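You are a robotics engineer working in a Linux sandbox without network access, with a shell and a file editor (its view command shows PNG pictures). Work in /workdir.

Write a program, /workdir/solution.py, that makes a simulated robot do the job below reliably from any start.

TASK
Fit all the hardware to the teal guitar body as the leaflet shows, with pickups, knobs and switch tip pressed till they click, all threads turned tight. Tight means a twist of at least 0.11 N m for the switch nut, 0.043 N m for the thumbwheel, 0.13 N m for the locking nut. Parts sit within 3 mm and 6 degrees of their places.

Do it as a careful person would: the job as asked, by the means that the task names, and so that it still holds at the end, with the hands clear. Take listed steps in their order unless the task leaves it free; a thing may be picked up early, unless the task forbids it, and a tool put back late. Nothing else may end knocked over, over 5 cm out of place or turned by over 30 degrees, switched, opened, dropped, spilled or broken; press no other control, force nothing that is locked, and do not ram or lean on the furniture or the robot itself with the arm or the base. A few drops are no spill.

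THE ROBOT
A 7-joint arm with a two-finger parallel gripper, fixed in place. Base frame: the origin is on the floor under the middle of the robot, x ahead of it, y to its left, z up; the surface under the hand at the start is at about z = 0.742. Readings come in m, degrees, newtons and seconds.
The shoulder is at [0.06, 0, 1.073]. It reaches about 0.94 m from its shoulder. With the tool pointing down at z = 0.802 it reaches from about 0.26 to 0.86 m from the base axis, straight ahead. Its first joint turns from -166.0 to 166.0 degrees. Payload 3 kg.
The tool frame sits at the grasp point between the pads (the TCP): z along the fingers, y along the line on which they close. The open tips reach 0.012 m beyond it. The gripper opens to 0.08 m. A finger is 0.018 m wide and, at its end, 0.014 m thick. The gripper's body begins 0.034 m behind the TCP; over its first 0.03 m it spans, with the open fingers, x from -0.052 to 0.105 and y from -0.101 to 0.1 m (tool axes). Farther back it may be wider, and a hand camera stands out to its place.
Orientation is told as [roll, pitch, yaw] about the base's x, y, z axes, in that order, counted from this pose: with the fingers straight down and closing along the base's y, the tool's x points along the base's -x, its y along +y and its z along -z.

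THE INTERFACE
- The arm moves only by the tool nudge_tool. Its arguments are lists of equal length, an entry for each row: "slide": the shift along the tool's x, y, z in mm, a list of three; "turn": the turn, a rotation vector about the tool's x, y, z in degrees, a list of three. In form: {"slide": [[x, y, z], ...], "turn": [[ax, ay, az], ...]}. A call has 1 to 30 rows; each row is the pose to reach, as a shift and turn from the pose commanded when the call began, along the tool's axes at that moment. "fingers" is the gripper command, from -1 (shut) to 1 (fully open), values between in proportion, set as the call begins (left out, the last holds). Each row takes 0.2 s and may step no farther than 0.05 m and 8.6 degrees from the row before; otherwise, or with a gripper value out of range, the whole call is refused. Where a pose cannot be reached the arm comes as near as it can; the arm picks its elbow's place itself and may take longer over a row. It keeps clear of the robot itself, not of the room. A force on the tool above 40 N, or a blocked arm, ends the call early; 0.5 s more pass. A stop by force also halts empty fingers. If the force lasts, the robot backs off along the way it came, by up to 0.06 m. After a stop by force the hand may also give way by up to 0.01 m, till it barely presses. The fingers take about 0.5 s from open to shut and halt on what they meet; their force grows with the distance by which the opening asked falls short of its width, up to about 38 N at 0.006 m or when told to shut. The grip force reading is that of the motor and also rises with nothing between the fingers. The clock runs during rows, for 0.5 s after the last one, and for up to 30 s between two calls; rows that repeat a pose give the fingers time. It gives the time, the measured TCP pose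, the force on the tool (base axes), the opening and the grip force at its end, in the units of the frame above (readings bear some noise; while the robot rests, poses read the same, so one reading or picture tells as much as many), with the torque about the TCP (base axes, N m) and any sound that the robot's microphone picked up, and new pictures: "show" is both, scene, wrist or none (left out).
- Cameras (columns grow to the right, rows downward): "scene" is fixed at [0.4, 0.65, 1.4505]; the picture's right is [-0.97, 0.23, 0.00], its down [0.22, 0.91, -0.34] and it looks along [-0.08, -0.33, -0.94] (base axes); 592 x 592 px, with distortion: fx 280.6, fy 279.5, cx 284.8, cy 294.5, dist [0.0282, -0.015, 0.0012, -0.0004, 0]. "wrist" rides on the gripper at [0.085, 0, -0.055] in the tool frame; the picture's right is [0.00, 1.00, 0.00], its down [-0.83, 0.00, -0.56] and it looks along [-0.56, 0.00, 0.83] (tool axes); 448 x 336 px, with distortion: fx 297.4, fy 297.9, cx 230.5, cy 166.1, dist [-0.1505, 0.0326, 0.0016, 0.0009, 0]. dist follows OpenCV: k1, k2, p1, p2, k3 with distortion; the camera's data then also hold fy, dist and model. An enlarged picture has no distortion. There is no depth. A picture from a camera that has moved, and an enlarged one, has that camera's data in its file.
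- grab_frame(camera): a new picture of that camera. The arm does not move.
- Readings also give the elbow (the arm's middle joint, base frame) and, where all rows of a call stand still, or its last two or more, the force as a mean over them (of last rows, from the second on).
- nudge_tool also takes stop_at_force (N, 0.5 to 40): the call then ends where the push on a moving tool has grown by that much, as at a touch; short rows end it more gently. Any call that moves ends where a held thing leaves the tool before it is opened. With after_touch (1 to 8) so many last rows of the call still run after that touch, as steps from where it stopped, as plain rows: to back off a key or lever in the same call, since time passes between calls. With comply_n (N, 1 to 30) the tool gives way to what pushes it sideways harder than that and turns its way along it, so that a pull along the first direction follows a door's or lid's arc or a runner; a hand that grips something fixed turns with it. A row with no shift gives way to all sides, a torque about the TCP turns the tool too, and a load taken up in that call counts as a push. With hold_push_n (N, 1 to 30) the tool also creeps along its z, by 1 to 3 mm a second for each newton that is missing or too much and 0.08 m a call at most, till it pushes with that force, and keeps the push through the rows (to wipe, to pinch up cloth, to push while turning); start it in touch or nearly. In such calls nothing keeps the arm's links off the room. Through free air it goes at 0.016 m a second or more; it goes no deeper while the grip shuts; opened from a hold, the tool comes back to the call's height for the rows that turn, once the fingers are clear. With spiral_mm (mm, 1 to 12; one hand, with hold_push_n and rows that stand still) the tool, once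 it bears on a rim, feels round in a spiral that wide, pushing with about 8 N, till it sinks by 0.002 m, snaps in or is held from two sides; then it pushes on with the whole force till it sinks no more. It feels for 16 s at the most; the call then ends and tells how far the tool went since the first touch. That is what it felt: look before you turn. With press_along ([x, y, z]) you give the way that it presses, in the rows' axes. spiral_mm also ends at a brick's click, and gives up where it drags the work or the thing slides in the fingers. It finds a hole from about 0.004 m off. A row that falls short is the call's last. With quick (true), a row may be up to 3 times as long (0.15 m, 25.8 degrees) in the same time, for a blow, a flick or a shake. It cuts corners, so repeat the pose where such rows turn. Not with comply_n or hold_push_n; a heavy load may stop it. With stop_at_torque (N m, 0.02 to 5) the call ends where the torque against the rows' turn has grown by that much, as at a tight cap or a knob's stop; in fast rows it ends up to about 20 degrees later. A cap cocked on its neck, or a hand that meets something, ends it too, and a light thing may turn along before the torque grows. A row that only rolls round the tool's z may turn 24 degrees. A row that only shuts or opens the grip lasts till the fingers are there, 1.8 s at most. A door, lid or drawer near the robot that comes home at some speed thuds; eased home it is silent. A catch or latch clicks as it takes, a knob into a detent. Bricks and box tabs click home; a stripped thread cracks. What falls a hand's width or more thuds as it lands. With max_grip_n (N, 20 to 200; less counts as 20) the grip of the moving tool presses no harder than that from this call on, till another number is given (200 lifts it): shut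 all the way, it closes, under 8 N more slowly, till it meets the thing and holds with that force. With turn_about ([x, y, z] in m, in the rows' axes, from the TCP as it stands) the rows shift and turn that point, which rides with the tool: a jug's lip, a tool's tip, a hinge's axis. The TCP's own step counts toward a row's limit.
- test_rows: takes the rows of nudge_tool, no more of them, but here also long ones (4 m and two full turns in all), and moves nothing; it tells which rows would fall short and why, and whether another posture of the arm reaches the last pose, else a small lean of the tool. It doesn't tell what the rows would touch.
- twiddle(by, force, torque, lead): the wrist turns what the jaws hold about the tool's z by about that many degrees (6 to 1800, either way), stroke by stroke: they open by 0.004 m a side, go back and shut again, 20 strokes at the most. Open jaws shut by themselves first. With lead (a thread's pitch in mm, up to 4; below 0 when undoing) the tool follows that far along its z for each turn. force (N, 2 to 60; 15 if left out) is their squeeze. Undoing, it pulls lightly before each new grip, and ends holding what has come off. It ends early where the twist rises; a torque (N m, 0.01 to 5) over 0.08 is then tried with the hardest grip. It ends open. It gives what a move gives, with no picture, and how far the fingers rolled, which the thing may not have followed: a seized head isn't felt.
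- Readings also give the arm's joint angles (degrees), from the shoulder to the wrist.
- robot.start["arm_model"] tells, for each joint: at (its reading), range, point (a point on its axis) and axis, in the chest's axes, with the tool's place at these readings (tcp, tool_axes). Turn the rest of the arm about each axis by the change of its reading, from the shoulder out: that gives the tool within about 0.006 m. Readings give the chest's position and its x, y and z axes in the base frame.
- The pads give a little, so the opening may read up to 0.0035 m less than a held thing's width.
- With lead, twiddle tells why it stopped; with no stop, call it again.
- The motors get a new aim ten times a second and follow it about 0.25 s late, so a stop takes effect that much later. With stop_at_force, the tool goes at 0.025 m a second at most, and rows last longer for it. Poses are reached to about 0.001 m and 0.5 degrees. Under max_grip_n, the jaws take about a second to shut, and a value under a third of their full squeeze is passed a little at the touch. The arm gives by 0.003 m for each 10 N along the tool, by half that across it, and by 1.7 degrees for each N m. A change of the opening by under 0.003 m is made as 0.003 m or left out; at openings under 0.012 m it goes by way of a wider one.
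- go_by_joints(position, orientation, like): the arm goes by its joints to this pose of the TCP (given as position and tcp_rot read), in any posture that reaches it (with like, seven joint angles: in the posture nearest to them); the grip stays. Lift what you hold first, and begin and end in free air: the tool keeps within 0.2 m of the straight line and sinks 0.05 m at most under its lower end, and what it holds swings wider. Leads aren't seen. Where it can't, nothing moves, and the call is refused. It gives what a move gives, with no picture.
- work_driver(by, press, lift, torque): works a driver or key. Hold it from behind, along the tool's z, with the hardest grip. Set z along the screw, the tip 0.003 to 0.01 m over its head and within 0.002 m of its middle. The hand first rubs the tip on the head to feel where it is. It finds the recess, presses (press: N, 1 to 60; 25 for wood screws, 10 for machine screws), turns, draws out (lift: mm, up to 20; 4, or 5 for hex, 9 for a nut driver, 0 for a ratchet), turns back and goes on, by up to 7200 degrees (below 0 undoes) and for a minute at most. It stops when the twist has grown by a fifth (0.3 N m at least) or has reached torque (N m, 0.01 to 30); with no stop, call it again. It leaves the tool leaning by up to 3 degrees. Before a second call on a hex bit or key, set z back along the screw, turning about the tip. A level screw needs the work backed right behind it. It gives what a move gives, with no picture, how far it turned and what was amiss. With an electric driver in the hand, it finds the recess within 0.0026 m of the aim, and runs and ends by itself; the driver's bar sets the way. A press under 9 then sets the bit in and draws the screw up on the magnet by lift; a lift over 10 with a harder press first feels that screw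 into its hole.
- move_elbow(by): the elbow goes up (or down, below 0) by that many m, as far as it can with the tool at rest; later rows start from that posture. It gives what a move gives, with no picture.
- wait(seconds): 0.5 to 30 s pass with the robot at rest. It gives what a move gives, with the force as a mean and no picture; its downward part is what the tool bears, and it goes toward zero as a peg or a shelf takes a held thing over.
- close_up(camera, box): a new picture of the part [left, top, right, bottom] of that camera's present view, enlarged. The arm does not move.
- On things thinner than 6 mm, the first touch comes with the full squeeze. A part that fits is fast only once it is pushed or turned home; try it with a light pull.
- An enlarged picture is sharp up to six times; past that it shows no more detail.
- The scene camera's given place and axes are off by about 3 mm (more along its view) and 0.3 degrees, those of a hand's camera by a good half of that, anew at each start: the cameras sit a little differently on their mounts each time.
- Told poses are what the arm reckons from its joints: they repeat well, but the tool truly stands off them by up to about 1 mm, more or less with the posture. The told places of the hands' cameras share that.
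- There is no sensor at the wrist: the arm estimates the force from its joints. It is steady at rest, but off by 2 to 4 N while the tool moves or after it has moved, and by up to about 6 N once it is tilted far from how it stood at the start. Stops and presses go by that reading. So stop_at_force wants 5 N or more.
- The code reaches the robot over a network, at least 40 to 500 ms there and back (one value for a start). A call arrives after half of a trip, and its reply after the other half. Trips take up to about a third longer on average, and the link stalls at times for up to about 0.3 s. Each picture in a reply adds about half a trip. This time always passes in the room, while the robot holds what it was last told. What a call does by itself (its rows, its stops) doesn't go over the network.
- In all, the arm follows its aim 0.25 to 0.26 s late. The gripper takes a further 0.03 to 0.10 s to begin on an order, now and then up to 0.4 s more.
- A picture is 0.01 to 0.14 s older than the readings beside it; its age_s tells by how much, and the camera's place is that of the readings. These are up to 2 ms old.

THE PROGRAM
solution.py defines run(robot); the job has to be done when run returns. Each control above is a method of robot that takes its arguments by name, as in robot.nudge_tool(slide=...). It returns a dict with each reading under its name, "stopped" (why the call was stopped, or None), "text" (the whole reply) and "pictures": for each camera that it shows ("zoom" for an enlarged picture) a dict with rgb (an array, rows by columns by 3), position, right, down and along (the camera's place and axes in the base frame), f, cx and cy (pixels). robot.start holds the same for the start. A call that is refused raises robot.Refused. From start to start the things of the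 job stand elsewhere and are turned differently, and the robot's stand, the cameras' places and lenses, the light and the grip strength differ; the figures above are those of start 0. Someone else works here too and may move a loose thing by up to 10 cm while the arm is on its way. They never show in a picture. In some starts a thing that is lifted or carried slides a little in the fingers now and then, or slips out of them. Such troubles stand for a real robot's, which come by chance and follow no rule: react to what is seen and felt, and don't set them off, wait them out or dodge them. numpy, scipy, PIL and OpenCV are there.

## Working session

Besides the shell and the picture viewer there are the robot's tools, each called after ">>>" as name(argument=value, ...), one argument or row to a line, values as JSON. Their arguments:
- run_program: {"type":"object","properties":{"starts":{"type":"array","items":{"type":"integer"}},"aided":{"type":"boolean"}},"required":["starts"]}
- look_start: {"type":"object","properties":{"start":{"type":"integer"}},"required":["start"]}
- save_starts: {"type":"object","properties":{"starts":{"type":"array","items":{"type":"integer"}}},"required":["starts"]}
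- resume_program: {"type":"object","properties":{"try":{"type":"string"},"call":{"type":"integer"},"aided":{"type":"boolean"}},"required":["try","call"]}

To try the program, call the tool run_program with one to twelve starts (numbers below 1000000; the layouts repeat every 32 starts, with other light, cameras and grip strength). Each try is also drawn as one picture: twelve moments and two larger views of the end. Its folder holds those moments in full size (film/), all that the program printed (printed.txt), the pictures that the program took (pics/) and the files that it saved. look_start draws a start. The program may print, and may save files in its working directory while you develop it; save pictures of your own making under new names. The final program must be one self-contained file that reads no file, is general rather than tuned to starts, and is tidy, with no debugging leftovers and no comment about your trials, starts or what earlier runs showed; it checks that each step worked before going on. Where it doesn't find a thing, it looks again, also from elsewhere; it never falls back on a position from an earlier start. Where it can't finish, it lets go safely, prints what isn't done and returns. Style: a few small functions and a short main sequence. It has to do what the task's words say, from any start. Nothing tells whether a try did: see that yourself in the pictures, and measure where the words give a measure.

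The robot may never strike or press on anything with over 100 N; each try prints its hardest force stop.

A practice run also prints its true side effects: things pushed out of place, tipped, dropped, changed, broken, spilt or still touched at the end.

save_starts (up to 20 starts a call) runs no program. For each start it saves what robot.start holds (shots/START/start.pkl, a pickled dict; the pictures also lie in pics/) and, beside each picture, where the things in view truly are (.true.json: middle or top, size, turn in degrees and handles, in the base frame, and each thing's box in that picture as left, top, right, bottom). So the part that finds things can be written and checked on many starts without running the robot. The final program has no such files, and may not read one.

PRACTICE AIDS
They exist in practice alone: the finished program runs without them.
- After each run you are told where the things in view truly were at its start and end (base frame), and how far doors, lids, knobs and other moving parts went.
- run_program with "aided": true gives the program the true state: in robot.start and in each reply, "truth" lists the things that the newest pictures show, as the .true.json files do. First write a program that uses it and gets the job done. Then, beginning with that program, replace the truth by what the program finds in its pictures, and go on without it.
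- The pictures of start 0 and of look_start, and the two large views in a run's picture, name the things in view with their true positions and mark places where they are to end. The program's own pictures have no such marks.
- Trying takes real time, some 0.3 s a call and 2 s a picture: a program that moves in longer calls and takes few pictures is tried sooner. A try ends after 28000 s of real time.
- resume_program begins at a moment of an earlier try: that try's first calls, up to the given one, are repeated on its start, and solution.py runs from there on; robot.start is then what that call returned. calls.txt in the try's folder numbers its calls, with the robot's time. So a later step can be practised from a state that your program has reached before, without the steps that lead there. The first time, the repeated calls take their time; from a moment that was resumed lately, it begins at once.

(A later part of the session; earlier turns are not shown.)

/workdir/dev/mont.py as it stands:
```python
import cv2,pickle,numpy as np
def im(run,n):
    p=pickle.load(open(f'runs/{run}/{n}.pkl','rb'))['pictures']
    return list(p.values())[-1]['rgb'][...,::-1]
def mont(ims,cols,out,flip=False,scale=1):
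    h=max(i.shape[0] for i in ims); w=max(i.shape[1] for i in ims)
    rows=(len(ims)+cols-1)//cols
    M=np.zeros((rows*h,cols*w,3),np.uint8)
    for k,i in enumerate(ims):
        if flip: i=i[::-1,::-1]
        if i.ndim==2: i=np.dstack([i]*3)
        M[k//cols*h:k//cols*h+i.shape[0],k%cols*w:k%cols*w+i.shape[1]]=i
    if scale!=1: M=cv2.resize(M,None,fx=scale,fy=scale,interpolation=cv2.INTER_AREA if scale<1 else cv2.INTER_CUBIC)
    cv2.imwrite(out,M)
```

View /workdir/v/a.png

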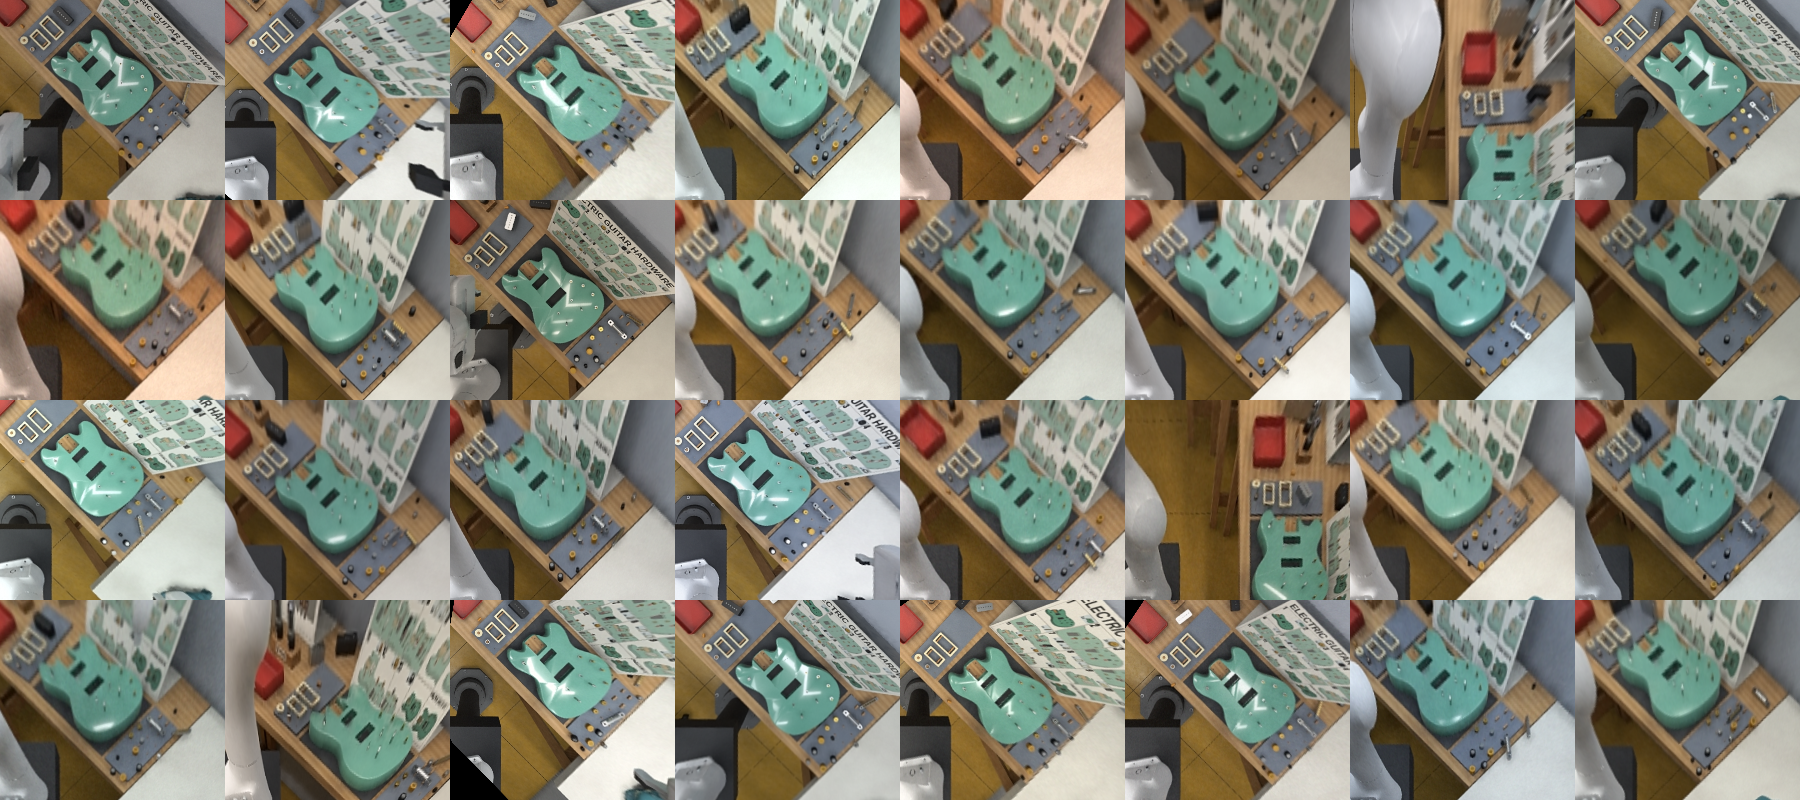

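View /workdir/v/b.png

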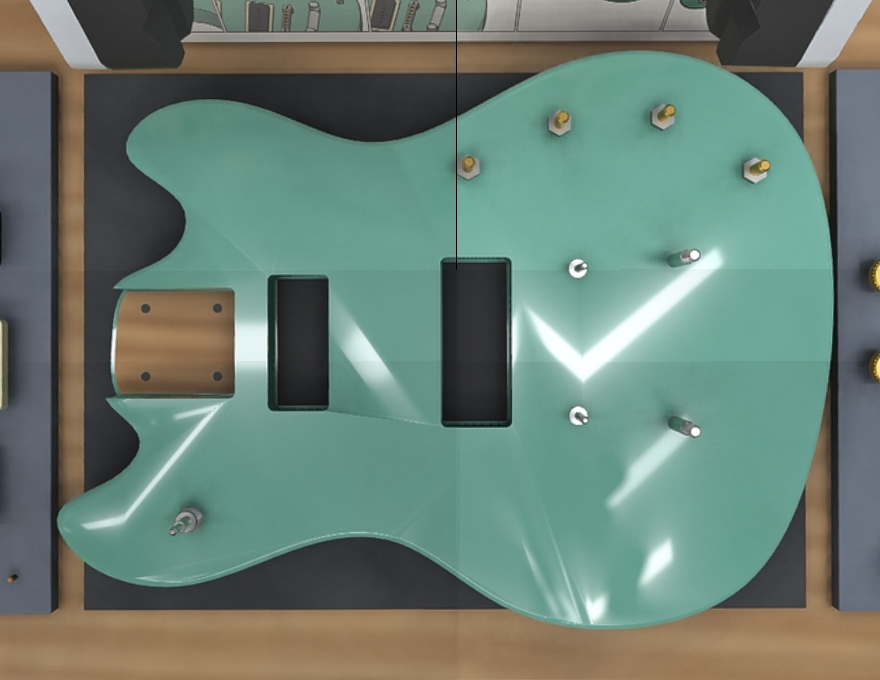

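```bash
cd /workdir; cat > dev/t2.py <<'EOF'
import cv2,numpy as np
I=cv2.imread('v/b.png').astype(float); B,G,R=I[...,0],I[...,1],I[...,2]
m=((G>R*1.15)&(G>B*1.02)&(G>60)).astype('u1'); m[:45]=0
m=cv2.morphologyEx(m,cv2.MORPH_CLOSE,np.ones((9,9)))
c=max(cv2.findContours(m,cv2.RETR_EXTERNAL,cv2.CHAIN_APPROX_NONE)[0],key=cv2.contourArea)
a=cv2.approxPolyDP(c,5,True)[:,0]
print([(int(round((x-440)/2*1.012)),int(round((340-y)/2*1.012))) for x,y in a])
EOF
python3 dev/t2.py
```

```text
[(183, 102), (166, 123), (150, 135), (125, 144), (104, 147), (62, 140), (0, 109), (-29, 100), (-50, 102), (-103, 121), (-124, 122), (-142, 117), (-156, 107), (-159, 96), (-154, 87), (-132, 69), (-130, 55), (-139, 43), (-165, 27), (-163, 21), (-166, 6), (-158, 25), (-106, 26), (-103, 9), (-87, 8), (-87, -13), (-103, -15), (-104, -26), (-162, -27), (-166, -16), (-165, -28), (-169, -30), (-155, -44), (-152, -54), (-162, -67), (-191, -84), (-192, -99), (-174, -117), (-149, -124), (-125, -124), (-62, -102), (-33, -100), (-9, -108), (31, -135), (59, -144), (103, -145), (143, -133), (162, -117), (176, -96), (195, -28), (199, 7), (197, 53)]
```

```bash
cd /workdir; cat > dev/g_geo.py <<'EOF'
import cv2
import numpy as np
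from scipy import ndimage
from scipy.spatial.transform import Rotation

X, Y, Z = np.eye(3)
DOWN = np.diag([-1.0, 1.0, -1.0])


def unit(v):
    v = np.asarray(v, float)
    return v / np.maximum(np.linalg.norm(v, axis=-1, keepdims=True), 1e-9)


def turn(vector):
    """Rotation matrix of a rotation vector in degrees."""
    return Rotation.from_rotvec(vector, degrees=True).as_matrix()


def turn_vector(matrix):
    return Rotation.from_matrix(matrix).as_rotvec(degrees=True)


def swing(a, b):
    """Rotation vector of the shortest turn from direction a to direction b."""
    axis = np.cross(a, b)
    return unit(axis) * np.degrees(np.arctan2(np.linalg.norm(axis), np.dot(a, b)))


def angle(a, b):
    return np.degrees(np.arccos(np.clip(np.dot(unit(a), unit(b)), -1, 1)))


def heading(v):
    return np.degrees(np.arctan2(v[1], v[0]))


def pose(position=(0, 0, 0), rotation=np.eye(3)):
    out = np.eye(4)
    out[:3, :3], out[:3, 3] = rotation, position
    return out


def inverse(frame):
    return pose(-frame[:3, :3].T @ frame[:3, 3], frame[:3, :3].T)


def apply(frame, points):
    return np.asarray(points, float) @ frame[:3, :3].T + frame[:3, 3]


def shifted(frame, by):
    return pose(frame[:3, 3] + by, frame[:3, :3])
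EOF
cat > dev/gather1.py <<'EOF'
import pickle
OUTLINE = np.array([(183,102),(166,123),(150,135),(125,144),(104,147),(62,140),(0,109),(-29,100),(-50,102),(-103,121),(-124,122),(-142,117),(-156,107),(-159,96),(-154,87),(-132,69),(-130,55),(-139,43),(-165,27),(-169,-30),(-155,-44),(-152,-54),(-162,-67),(-191,-84),(-192,-99),(-174,-117),(-149,-124),(-125,-124),(-62,-102),(-33,-100),(-9,-108),(31,-135),(59,-144),(103,-145),(143,-133),(162,-117),(176,-96),(195,-28),(199,7),(197,53)],float)
def rot(rpy): return Rotation.from_euler('xyz',rpy,degrees=True).as_matrix()@DOWN
def sample(c,P):
    d=P-c['position']*1000; zz=d@c['along']; x=d@c['right']/zz; y=d@c['down']/zz
    k=c.get('dist',[0,0]); r=x*x+y*y; s=1+k[0]*r+k[1]*r*r
    u=c['cx']+c['f']*x*s; v=c['cy']+c.get('fy',c['f'])*y*s; u[(zz<0)|(r>2.2)]=-9
    return cv2.remap(c['rgb'],u.astype('f4'),v.astype('f4'),cv2.INTER_LINEAR)
def find_body(c):
    g=np.arange(-1000,1000,5.); gx,gy=np.meshgrid(g,g)
    I=sample(c,np.dstack([gx,gy,np.full_like(gx,778)])); hsv=cv2.cvtColor(I,cv2.COLOR_RGB2HSV)
    m=((hsv[...,0]>50)&(hsv[...,0]<93)&(hsv[...,1]>45)&(hsv[...,2]>50)).astype('f4')
    best=(-1,)
    for yaw in range(0,360,3):
        t=np.zeros((101,101),'u1'); cv2.fillPoly(t,[np.int32(np.round((OUTLINE@turn(Z*yaw)[:2,:2].T/5+50)*16))],1,shift=4)
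        k=t/t.sum(); ring=cv2.dilate(t,np.ones((9,9)))-t; k=k-0.7*ring/ring.sum()
        s=cv2.filter2D(m,-1,k.astype('f4')); i=np.unravel_index(s.argmax(),s.shape)
        if s[i]>best[0]: best=(s[i],gx[i],gy[i],yaw)
    return best
class Arm:
    def __init__(s,robot):
        s.r=robot; s.last=robot.start
        s.T=pose(np.array(robot.start['position'])*1000,rot(robot.start['tcp_rot']))
    def split(s,T):
        t=swing(-Z,T[:3,2]); yaw=heading(-(turn(-t)@T[:3,:3])[:,0]); az=heading(T[:3,3]-(60,0,0))
        return np.r_[T[:3,3],t,az+(yaw-az+135)%360-135]
    def go(s,T,hold=2,**kw):
        a,b=s.split(s.T),s.split(T); d=b-a
        n=int(max(1,np.linalg.norm(d[:3])/45,(np.linalg.norm(d[3:6])+abs(d[6]))/8))+1
        path=[pose(q[:3],turn(q[3:6])@turn(Z*q[6])@DOWN) for q in np.linspace(a,b,n+1)[1:]]; path+=path[-1:]*hold
        for i in range(0,len(path),30):
            rel=[inverse(s.T)@p for p in path[i:i+30]]
            o=s.last=s.r.nudge_tool(slide=[r[:3,3].tolist() for r in rel],turn=[turn_vector(r[:3,:3]).tolist() for r in rel],**kw)
            s.T=path[i:i+30][-1]
            if o['stopped']:
                print('STOP',o['stopped']); s.T=pose(np.array(o['position'])*1000,rot(o['tcp_rot'])); return o
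        return o
def campose(target,dist,yaw,off,lift=8):
    R=turn(Z*yaw)@turn(Y*(34.17-off-lift))@DOWN
    al=turn(Z*yaw)@np.array([np.sin(np.radians(off)),0,-np.cos(np.radians(off))])
    return pose(np.array(target)-al*dist-R@np.array([85,0,-55.]),R)
def run(robot):
    a=Arm(robot); log=[]
    sc,x,y,yaw=find_body(robot.start['pictures']['scene']); B=pose((x,y,740),turn(Z*yaw)); print(sc,x,y,yaw)
    def zoom(tag,boxes):
        for b in boxes:
            z=robot.close_up(camera='wrist',box=list(b)); c=z['pictures']['zoom']
            log.append(dict(tag=tag,cam=c,read={k:a.last[k] for k in ('position','tcp_rot','grip_width','joint angles')},truth=z.get('truth')))
    Q=[(x,y,x+200,y+140) for y in (0,118) for x in (36,224)]
    a.go(shifted(a.T,Z*(1050-a.T[2,3])))
    for side,c in (('L',(-350,40,0)),('R',(310,40,0))):
        for k,(dy,off) in enumerate(((-45,28),(0,8),(45,28))):
            t=apply(B,c); az=heading(t-(60,0,0))
            a.go(campose(t,380,(az+yaw+90+(360 if az-yaw>200 else 0)*1-(360 if yaw-az>90 else 0))/2+dy,off,lift=-8)); zoom(f'{side}{k}',Q)
        if side=='L':
            a.go(campose(apply(B,(0,0,45)),330,yaw+90,15,lift=-8)); zoom('B',Q)
            zoom('FO',[(40,236,140,336),(320,236,420,336)])
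            a.go(a.T,hold=4,fingers=-0.5); zoom('FH',[(160,236,300,336)]); a.go(a.T,hold=4,fingers=1)
    pickle.dump(dict(B=B,log=log,start={k:v for k,v in robot.start.items() if k!='pictures'}),open('data.pkl','wb'))
    print([l['read']['joint angles'] for l in log[::4]])
EOF
cat dev/g_geo.py dev/gather1.py > solution.py; python3 - <<'EOF'
import pickle
from solution import *
for i in range(32):
    o=pickle.load(open(f'shots/{i}/start.pkl','rb')); b=find_body(o['pictures']['scene']); print(i,np.round(b,2),end=' | ')
EOF
```

```text
0 [  0.74 360.   445.   315.  ] | 1 [  0.74 365.   375.   315.  ] | 2 [  0.71 440.   375.   315.  ] | 3 [  0.71 360.   400.   315.  ] | 4 [  0.74 365.   430.   318.  ] | 5 [  0.71 355.   360.   318.  ] | 6 [  0.69 540.    40.   273.  ] | 7 [  0.76 435.   445.   315.  ] | 8 [  0.73 395.   450.   318.  ] | 9 [  0.7 360.  345.  315. ] | 10 [  0.76 360.   375.   315.  ] | 11 [  0.72 295.   410.   315.  ] | 12 [  0.71 330.   445.   315.  ] | 13 [  0.71 360.   405.   315.  ] | 14 [  0.71 370.   410.   315.  ] | 15 [  0.67 395.   450.   315.  ] | 16 [  0.78 320.   480.   315.  ] | 17 [  0.69 360.   345.   318.  ] | 18 [  0.7 295.  395.  315. ] | 19 [  0.77 290.   445.   315.  ] | 20 [  0.73 430.   345.   318.  ] | 21 [  0.69 605.   100.   273.  ] | 22 [  0.72 320.   440.   315.  ] | 23 [  0.69 380.   375.   315.  ] | 24 [  0.68 320.   390.   315.  ] | 25 [  0.68 475.   190.   318.  ] | 26 [  0.7 395.  470.  315. ] | 27 [  0.72 405.   405.   315.  ] | 28 [  0.74 360.   365.   315.  ] | 29 [  0.72 430.   370.   315.  ] | 30 [  0.72 305.   410.   315.  ] | 31 [  0.7 330.  440.  315. ] | /workdir/solution.py:61: RuntimeWarning: overflow encountered in cast
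  return cv2.remap(c['rgb'],u.astype('f4'),v.astype('f4'),cv2.INTER_LINEAR)
```

>>> run_program(
  starts=[0,1,2,3,4,5],
  aided=true,
)

```text
start 0: the program ran to its end; ended at 37 s after 41 calls; force stops 0; side effects: none; picture: runs/008_start0/film.png
truly, at the start (base frame, m): small pickup ring middle [0.097, 0.592, 0.757], turned 45.0 degrees; large pickup ring middle [0.145, 0.64, 0.757], turned 45.0 degrees; switch washer middle [0.028, 0.588, 0.756], turned -45.0 degrees; bridge middle [0.706, 0.36, 0.751], turned -19.0 degrees; tailpiece middle [0.687, 0.257, 0.755], turned -135.0 degrees; spacer middle [0.47, 0.095, 0.745], turned 143.0 degrees; spacer middle [0.711, 0.288, 0.753], turned 55.0 degrees; neck pickup middle [0.189, 0.792, 0.76], turned 95.0 degrees; bridge pickup middle [0.194, 0.689, 0.761], turned 45.0 degrees; switch nut middle [0.065, 0.552, 0.758], turned -45.0 degrees; switch tip middle [0.015, 0.647, 0.745], turned 134.0 degrees; thumbwheel middle [0.554, 0.297, 0.758], turned -45.0 degrees; locking nut middle [0.578, 0.223, 0.755], turned -2.0 degrees; thumbwheel middle [0.519, 0.262, 0.758], turned -45.0 degrees; locking nut middle [0.554, 0.131, 0.755], turned 61.0 degrees; volume knob middle [0.512, 0.15, 0.755], turned 38.0 degrees
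truly, at the end (base frame, m): small pickup ring middle [0.097, 0.592, 0.757], turned 45.0 degrees; large pickup ring middle [0.145, 0.64, 0.757], turned 45.0 degrees; switch washer middle [0.028, 0.588, 0.756], turned -45.0 degrees; bridge middle [0.706, 0.36, 0.751], turned -19.0 degrees; tailpiece middle [0.687, 0.257, 0.755], turned -135.0 degrees; spacer middle [0.47, 0.095, 0.745], turned 143.0 degrees; spacer middle [0.711, 0.288, 0.753], turned 55.0 degrees; neck pickup middle [0.189, 0.792, 0.76], turned 95.0 degrees; bridge pickup middle [0.194, 0.689, 0.761], turned 45.0 degrees; switch nut middle [0.065, 0.552, 0.758], turned -45.0 degrees; switch tip middle [0.015, 0.647, 0.745], turned 134.0 degrees; thumbwheel middle [0.554, 0.297, 0.758], turned -45.0 degrees; locking nut middle [0.578, 0.223, 0.755], turned -2.0 degrees; thumbwheel middle [0.519, 0.262, 0.758], turned -45.0 degrees; locking nut middle [0.554, 0.131, 0.755], turned 61.0 degrees; volume knob middle [0.512, 0.15, 0.755], turned 38.0 degrees
0.7394665 360.0 445.0 315
[[80.2, 31.2, 10.6, 84.8, 8.4, 69.5, 66.9], [78.8, 62.0, 13.2, 28.2, 1.5, 113.4, 38.5], [70.4, 20.7, 18.1, 102.4, -16.7, 68.9, 1.3], [53.5, -9.8, 8.1, 138.1, 11.1, 68.3, 24.9], [53.5, -9.8, 8.1, 138.1, 11.1, 68.3, 24.9], [34.0, -29.4, -5.6, 160.6, 11.1, 48.9, 45.1], [34.2, -6.3, -14.1, 130.5, -0.8, 81.1, -0.3], [31.1, -29.9, -21.2, 159.3, -25.0, 51.8, -36.5]]

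start 1: the program ran to its end; ended at 33 s after 41 calls; force stops 0; side effects: none; picture: runs/008_start1/film.png
truly, at the start (base frame, m): small pickup ring middle [0.133, 0.583, 0.757], turned 44.0 degrees; large pickup ring middle [0.182, 0.63, 0.757], turned 44.0 degrees; switch washer middle [0.064, 0.581, 0.756], turned -46.0 degrees; bridge middle [0.552, 0.026, 0.746], turned -157.0 degrees; tailpiece middle [0.622, 0.226, 0.762], turned 45.0 degrees; spacer middle [0.72, 0.31, 0.745], turned 83.0 degrees; spacer middle [0.677, 0.169, 0.745], turned -117.0 degrees; neck pickup middle [0.338, 0.739, 0.758], turned -13.0 degrees; bridge pickup middle [0.232, 0.679, 0.761], turned 44.0 degrees; switch nut middle [0.1, 0.543, 0.758], turned -46.0 degrees; switch tip middle [0.137, 0.704, 0.748], turned 156.0 degrees; thumbwheel middle [0.554, 0.226, 0.758], turned -45.0 degrees; locking nut middle [0.753, 0.341, 0.747], turned 138.0 degrees; thumbwheel middle [0.519, 0.191, 0.758], turned -45.0 degrees; locking nut middle [0.621, 0.133, 0.755], turned -128.0 degrees; volume knob middle [0.52, 0.125, 0.755], turned 114.0 degrees
truly, at the end (base frame, m): small pickup ring middle [0.133, 0.583, 0.757], turned 44.0 degrees; large pickup ring middle [0.182, 0.63, 0.757], turned 44.0 degrees; switch washer middle [0.064, 0.581, 0.756], turned -46.0 degrees; bridge middle [0.552, 0.026, 0.746], turned -157.0 degrees; tailpiece middle [0.622, 0.226, 0.762], turned 45.0 degrees; spacer middle [0.72, 0.31, 0.745], turned 83.0 degrees; spacer middle [0.677, 0.169, 0.745], turned -117.0 degrees; neck pickup middle [0.338, 0.739, 0.758], turned -13.0 degrees; bridge pickup middle [0.232, 0.679, 0.761], turned 44.0 degrees; switch nut middle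 [0.1, 0.543, 0.758], turned -46.0 degrees; switch tip middle [0.137, 0.704, 0.748], turned 156.0 degrees; thumbwheel middle [0.554, 0.226, 0.758], turned -45.0 degrees; locking nut middle [0.753, 0.341, 0.747], turned 138.0 degrees; thumbwheel middle [0.519, 0.191, 0.758], turned -45.0 degrees; locking nut middle [0.621, 0.133, 0.755], turned -128.0 degrees; volume knob middle [0.52, 0.125, 0.755], turned 114.0 degrees
0.73953515 365.0 375.0 315
[[65.4, 19.7, 25.3, 104.6, 5.7, 62.1, 68.1], [66.9, 49.4, 24.4, 52.7, -5.1, 112.6, 24.3], [50.6, 15.1, 31.3, 109.8, -15.2, 70.7, -20.2], [33.2, 3.2, 17.3, 120.5, 1.6, 83.7, 5.0], [33.2, 3.2, 17.3, 120.5, 1.6, 83.7, 5.0], [18.8, 1.7, 3.6, 125.5, 9.0, 64.8, 30.9], [16.9, 28.5, 4.6, 83.8, -7.7, 101.6, -9.0], [6.9, 5.3, 5.3, 121.9, -15.3, 59.9, -56.2]]

start 2: the program ran to its end; ended at 41 s after 41 calls; force stops 0; side effects: none; picture: runs/008_start2/film.png
truly, at the start (base frame, m): small pickup ring middle [0.168, 0.521, 0.757], turned 45.0 degrees; large pickup ring middle [0.216, 0.569, 0.757], turned 45.0 degrees; switch washer middle [0.099, 0.518, 0.756], turned -45.0 degrees; bridge middle [0.698, 0.14, 0.756], turned -144.0 degrees; tailpiece middle [0.795, 0.281, 0.747], turned -138.0 degrees; spacer middle [0.641, 0.169, 0.753], turned 102.0 degrees; spacer middle [0.705, 0.156, 0.753], turned -100.0 degrees; neck pickup middle [0.257, 0.689, 0.761], turned 74.0 degrees; bridge pickup middle [0.355, 0.767, 0.753], turned 25.0 degrees; switch nut middle [0.136, 0.481, 0.758], turned -45.0 degrees; switch tip middle [0.035, 0.535, 0.745], turned -63.0 degrees; thumbwheel middle [0.625, 0.226, 0.758], turned -45.0 degrees; locking nut middle [0.633, 0.052, 0.749], turned 50.0 degrees;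 thumbwheel middle [0.59, 0.191, 0.758], turned -45.0 degrees; locking nut middle [0.783, 0.196, 0.748], turned 46.0 degrees; volume knob middle [0.489, 0.065, 0.747], turned -145.0 degrees
truly, at the end (base frame, m): small pickup ring middle [0.168, 0.521, 0.757], turned 45.0 degrees; large pickup ring middle [0.216, 0.569, 0.757], turned 45.0 degrees; switch washer middle [0.099, 0.518, 0.756], turned -45.0 degrees; bridge middle [0.698, 0.14, 0.756], turned -144.0 degrees; tailpiece middle [0.795, 0.281, 0.747], turned -138.0 degrees; spacer middle [0.641, 0.169, 0.753], turned 102.0 degrees; spacer middle [0.705, 0.156, 0.753], turned -100.0 degrees; neck pickup middle [0.257, 0.689, 0.761], turned 74.0 degrees; bridge pickup middle [0.355, 0.767, 0.753], turned 25.0 degrees; switch nut middle [0.136, 0.481, 0.758], turned -45.0 degrees; switch tip middle [0.035, 0.535, 0.745], turned -63.0 degrees; thumbwheel middle [0.625, 0.226, 0.758], turned -45.0 degrees; locking nut middle [0.633, 0.052, 0.749], turned 50.0 degrees; thumbwheel middle [0.59, 0.191, 0.758], turned -45.0 degrees; locking nut middle [0.783, 0.196, 0.748], turned 46.0 degrees; volume knob middle [0.489, 0.065, 0.747], turned -145.0 degrees
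0.7093764 440.0 375.0 315
[[42.5, 26.8, 44.9, 101.2, -5.9, 64.5, 72.4], [59.9, 61.2, 39.5, 35.1, -20.3, 122.0, 24.6], [23.2, 26.5, 57.1, 105.0, -29.2, 76.0, -14.7], [1.5, 15.9, 46.6, 109.5, -9.1, 86.9, 7.5], [1.5, 15.9, 46.6, 109.5, -9.1, 86.9, 7.5], [-9.6, 15.2, 31.4, 110.1, 0.5, 68.4, 36.0], [3.7, 50.7, 29.5, 51.2, -25.0, 116.8, -4.5], [-26.1, 22.2, 41.5, 104.4, -29.0, 68.8, -48.3]]

start 3: the program ran to its end; ended at 44 s after 41 calls; force stops 0; side effects: none; picture: runs/008_start3/film.png
truly, at the start (base frame, m): small pickup ring middle [0.063, 0.6, 0.757], turned 40.0 degrees; large pickup ring middle [0.116, 0.644, 0.757], turned 40.0 degrees; bridge middle [0.697, 0.366, 0.751], turned 156.0 degrees; tailpiece middle [0.575, 0.265, 0.759], turned 135.0 degrees; spacer middle [0.526, 0.204, 0.753], turned -78.0 degrees; spacer middle [0.642, 0.221, 0.753], turned 111.0 degrees; neck pickup middle [0.167, 0.795, 0.759], turned -121.0 degrees; bridge pickup middle [0.205, 0.721, 0.761], turned -52.0 degrees; thumbwheel middle [0.554, 0.297, 0.758], turned -45.0 degrees; locking nut middle [0.733, 0.447, 0.747], turned 36.0 degrees; thumbwheel middle [0.519, 0.262, 0.758], turned -45.0 degrees; locking nut middle [0.511, 0.088, 0.755], turned 112.0 degrees; volume knob middle [0.599, 0.204, 0.755], turned 73.0 degrees; tone knob middle [0.438, 0.117, 0.747], turned -149.0 degrees; volume knob middle [0.513, 0.145, 0.755], turned -138.0 degrees; tone knob middle [0.557, 0.163, 0.755], turned 123.0 degrees
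truly, at the end (base frame, m): small pickup ring middle [0.063, 0.6, 0.757], turned 40.0 degrees; large pickup ring middle [0.116, 0.644, 0.757], turned 40.0 degrees; bridge middle [0.697, 0.366, 0.751], turned 156.0 degrees; tailpiece middle [0.575, 0.265, 0.759], turned 135.0 degrees; spacer middle [0.526, 0.204, 0.753], turned -78.0 degrees; spacer middle [0.642, 0.221, 0.753], turned 111.0 degrees; neck pickup middle [0.167, 0.795, 0.759], turned -121.0 degrees; bridge pickup middle [0.205, 0.721, 0.761], turned -52.0 degrees; thumbwheel middle [0.554, 0.297, 0.758], turned -45.0 degrees; locking nut middle [0.733, 0.447, 0.747], turned 36.0 degrees; thumbwheel middle [0.519, 0.262, 0.758], turned -45.0 degrees; locking nut middle [0.511, 0.088, 0.755], turned 112.0 degrees; volume knob middle [0.599, 0.204, 0.755], turned 73.0 degrees; tone knob middle [0.438, 0.117, 0.747], turned -149.0 degrees; volume knob middle [0.513, 0.145, 0.755], turned -138.0 degrees; tone knob middle [0.557, 0.163, 0.755], turned 123.0 degrees
0.70874417 360.0 400.0 315
[[60.1, 25.8, 33.2, 98.3, -0.5, 64.1, 72.4], [72.7, 65.1, 30.5, 24.1, -13.6, 124.4, 26.4], [50.1, 19.7, 34.3, 104.8, -18.2, 72.7, -16.2], [31.6, 3.9, 21.3, 119.9, 2.7, 82.7, 8.5], [31.6, 3.9, 21.3, 119.9, 2.7, 82.7, 8.5], [17.2, -0.2, 7.4, 127.8, 9.8, 63.4, 32.4], [15.7, 25.7, 7.9, 88.0, -7.8, 99.7, -7.1], [6.1, 2.7, 7.8, 125.2, -14.9, 58.6, -54.3]]

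start 4: the program ran to its end; ended at 43 s after 41 calls; force stops 0; side effects: none; picture: runs/008_start4/film.png
truly, at the start (base frame, m): small pickup ring middle [0.097, 0.592, 0.757], turned 45.0 degrees; large pickup ring middle [0.145, 0.64, 0.757], turned 45.0 degrees; bridge middle [0.697, 0.317, 0.754], turned -34.0 degrees; tailpiece middle [0.662, 0.213, 0.753], turned 69.0 degrees; spacer middle [0.711, 0.266, 0.747], turned 42.0 degrees; spacer middle [0.685, 0.399, 0.745], turned 169.0 degrees; neck pickup middle [0.277, 0.778, 0.757], turned -110.0 degrees; bridge pickup middle [0.128, 0.771, 0.753], turned -31.0 degrees; thumbwheel middle [0.554, 0.297, 0.758], turned -45.0 degrees; locking nut middle [0.584, 0.245, 0.755], turned 93.0 degrees; thumbwheel middle [0.519, 0.262, 0.758], turned -45.0 degrees; locking nut middle [0.549, 0.111, 0.747], turned -89.0 degrees; volume knob middle [0.528, 0.212, 0.755], turned -110.0 degrees; tone knob middle [0.422, 0.131, 0.747], turned 24.0 degrees; volume knob middle [0.491, 0.171, 0.755], turned 151.0 degrees; tone knob middle [0.602, 0.179, 0.755], turned 23.0 degrees
truly, at the end (base frame, m): small pickup ring middle [0.097, 0.592, 0.757], turned 45.0 degrees; large pickup ring middle [0.145, 0.64, 0.757], turned 45.0 degrees; bridge middle [0.697, 0.317, 0.754], turned -34.0 degrees; tailpiece middle [0.662, 0.213, 0.753], turned 69.0 degrees; spacer middle [0.711, 0.266, 0.747], turned 42.0 degrees; spacer middle [0.685, 0.399, 0.745], turned 169.0 degrees; neck pickup middle [0.277, 0.778, 0.757], turned -110.0 degrees; bridge pickup middle [0.128, 0.771, 0.753], turned -31.0 degrees; thumbwheel middle [0.554, 0.297, 0.758], turned -45.0 degrees; locking nut middle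 [0.584, 0.245, 0.755], turned 93.0 degrees; thumbwheel middle [0.519, 0.262, 0.758], turned -45.0 degrees; locking nut middle [0.549, 0.111, 0.747], turned -89.0 degrees; volume knob middle [0.528, 0.212, 0.755], turned -110.0 degrees; tone knob middle [0.422, 0.131, 0.747], turned 24.0 degrees; volume knob middle [0.491, 0.171, 0.755], turned 151.0 degrees; tone knob middle [0.602, 0.179, 0.755], turned 23.0 degrees
0.7417383 365.0 430.0 318
[[73.9, 26.4, 18.3, 93.5, 5.8, 66.6, 67.4], [77.5, 63.7, 17.5, 24.7, -3.1, 120.4, 29.4], [62.9, 18.8, 23.3, 104.5, -16.3, 70.3, -11.4], [44.9, -0.6, 11.1, 125.5, 5.2, 77.5, 12.3], [44.9, -0.6, 11.1, 125.5, 5.2, 77.5, 12.3], [28.9, -7.7, -2.3, 137.2, 11.2, 57.6, 34.9], [29.2, 16.2, -7.3, 101.2, -1.8, 92.3, -7.7], [23.8, -5.1, -9.4, 135.0, -15.0, 54.3, -50.7]]

start 5: the program ran to its end; ended at 39 s after 41 calls; force stops 0; side effects: none; picture: runs/008_start5/film.png
truly, at the start (base frame, m): small pickup ring middle [0.097, 0.521, 0.757], turned 45.0 degrees; large pickup ring middle [0.145, 0.569, 0.757], turned 45.0 degrees; bridge middle [0.719, 0.25, 0.752], turned 166.0 degrees; tailpiece middle [0.637, 0.196, 0.762], turned 28.0 degrees; spacer middle [0.8, 0.329, 0.745], turned -81.0 degrees; neck pickup middle [0.231, 0.778, 0.753], turned 96.0 degrees; bridge pickup middle [0.308, 0.748, 0.753], turned 120.0 degrees; switch tip middle [0.327, 0.693, 0.745], turned 126.0 degrees; locking nut middle [0.548, 0.146, 0.755], turned 129.0 degrees; thumbwheel middle [0.519, 0.191, 0.758], turned -45.0 degrees; locking nut middle [0.587, 0.123, 0.755], turned -45.0 degrees; volume knob middle [0.494, 0.141, 0.755], turned -45.0 degrees; tone knob middle [0.474, 0.089, 0.755], turned 56.0 degrees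; volume knob middle [0.409, 0.079, 0.747], turned -134.0 degrees; tone knob middle [0.521, 0.017, 0.753], turned 52.0 degrees; guitar body middle [0.36, 0.373, 0.777], turned -45.0 degrees
truly, at the end (base frame, m): small pickup ring middle [0.097, 0.521, 0.757], turned 45.0 degrees; large pickup ring middle [0.145, 0.569, 0.757], turned 45.0 degrees; bridge middle [0.719, 0.25, 0.752], turned 166.0 degrees; tailpiece middle [0.637, 0.196, 0.762], turned 28.0 degrees; spacer middle [0.723, 0.386, 0.745], turned 38.0 degrees; spacer middle [0.8, 0.329, 0.745], turned -81.0 degrees; neck pickup middle [0.231, 0.778, 0.753], turned 96.0 degrees; bridge pickup middle [0.308, 0.748, 0.753], turned 120.0 degrees; thumbwheel middle [0.554, 0.226, 0.758], turned -45.0 degrees; locking nut middle [0.548, 0.146, 0.755], turned 129.0 degrees; thumbwheel middle [0.519, 0.191, 0.758], turned -45.0 degrees; locking nut middle [0.587, 0.123, 0.755], turned -45.0 degrees; volume knob middle [0.494, 0.141, 0.755], turned -45.0 degrees; tone knob middle [0.474, 0.089, 0.755], turned 56.0 degrees; volume knob middle [0.409, 0.079, 0.747], turned -134.0 degrees; tone knob middle [0.521, 0.017, 0.753], turned 52.0 degrees
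0.71033454 355.0 360.0 318
[[77.8, 13.6, 13.5, 111.2, 11.5, 61.0, 64.0], [72.5, 38.5, 13.5, 68.7, 2.7, 105.9, 19.5], [64.4, 8.7, 17.6, 116.6, -10.3, 67.9, -24.2], [47.1, 0.0, 3.4, 124.4, 1.0, 82.5, 2.0], [47.1, 0.0, 3.4, 124.4, 1.0, 82.5, 2.0], [31.6, 1.5, -9.6, 125.8, 9.0, 65.0, 29.2], [29.5, 28.6, -11.3, 84.3, -3.0, 100.8, -14.8], [22.4, 5.4, -10.7, 122.0, -14.1, 59.0, -58.5]]
```

```bash
cd /workdir; ls -la --time-style=full-iso runs/*/data.pkl
```

```text
-rw-r--r-- 1 agent agent 13963223 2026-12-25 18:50:22.241429226 +0000 runs/008_start0/data.pkl
-rw-r--r-- 1 agent agent 13963217 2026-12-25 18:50:43.717430011 +0000 runs/008_start1/data.pkl
-rw-r--r-- 1 agent agent 13963219 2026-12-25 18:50:29.705429499 +0000 runs/008_start2/data.pkl
-rw-r--r-- 1 agent agent 13963108 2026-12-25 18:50:28.037429438 +0000 runs/008_start3/data.pkl
-rw-r--r-- 1 agent agent 13963111 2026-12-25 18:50:52.669430339 +0000 runs/008_start4/data.pkl
-rw-r--r-- 1 agent agent 13963259 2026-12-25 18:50:28.109429441 +0000 runs/008_start5/data.pkl
```

```bash
cd /workdir; df -h . | tail -1; du -sh runs; python3 - <<'EOF'
import sys; sys.path.insert(0,'dev')
from mont import *
ims=[]
for s in (2,4):
    d=pickle.load(open(f'runs/008_start{s}/data.pkl','rb'))
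    for tag in ('L0','L1','L2','R0','R1','R2'):
        L=[l['cam']['rgb'][...,::-1] for l in d['log'] if l['tag']==tag]
        ims.append(np.vstack([np.hstack(L[:2]),np.hstack(L[2:])])[::-1,::-1])
mont(ims,3,'v/a.png',scale=0.62)
print([t['name'] for t in d['log'][0]['truth']] if d['log'][0]['truth'] else None)
EOF
```

```text
/dev/vda        252G  1.7G   80G   2% /
207M	runs
['small pickup ring', 'large pickup ring', 'switch washer', 'bridge', 'tailpiece', 'spacer', 'spacer', 'neck pickup', 'bridge pickup', 'switch nut', 'switch tip', 'thumbwheel', 'locking nut', 'thumbwheel', 'locking nut', 'volume knob']
```

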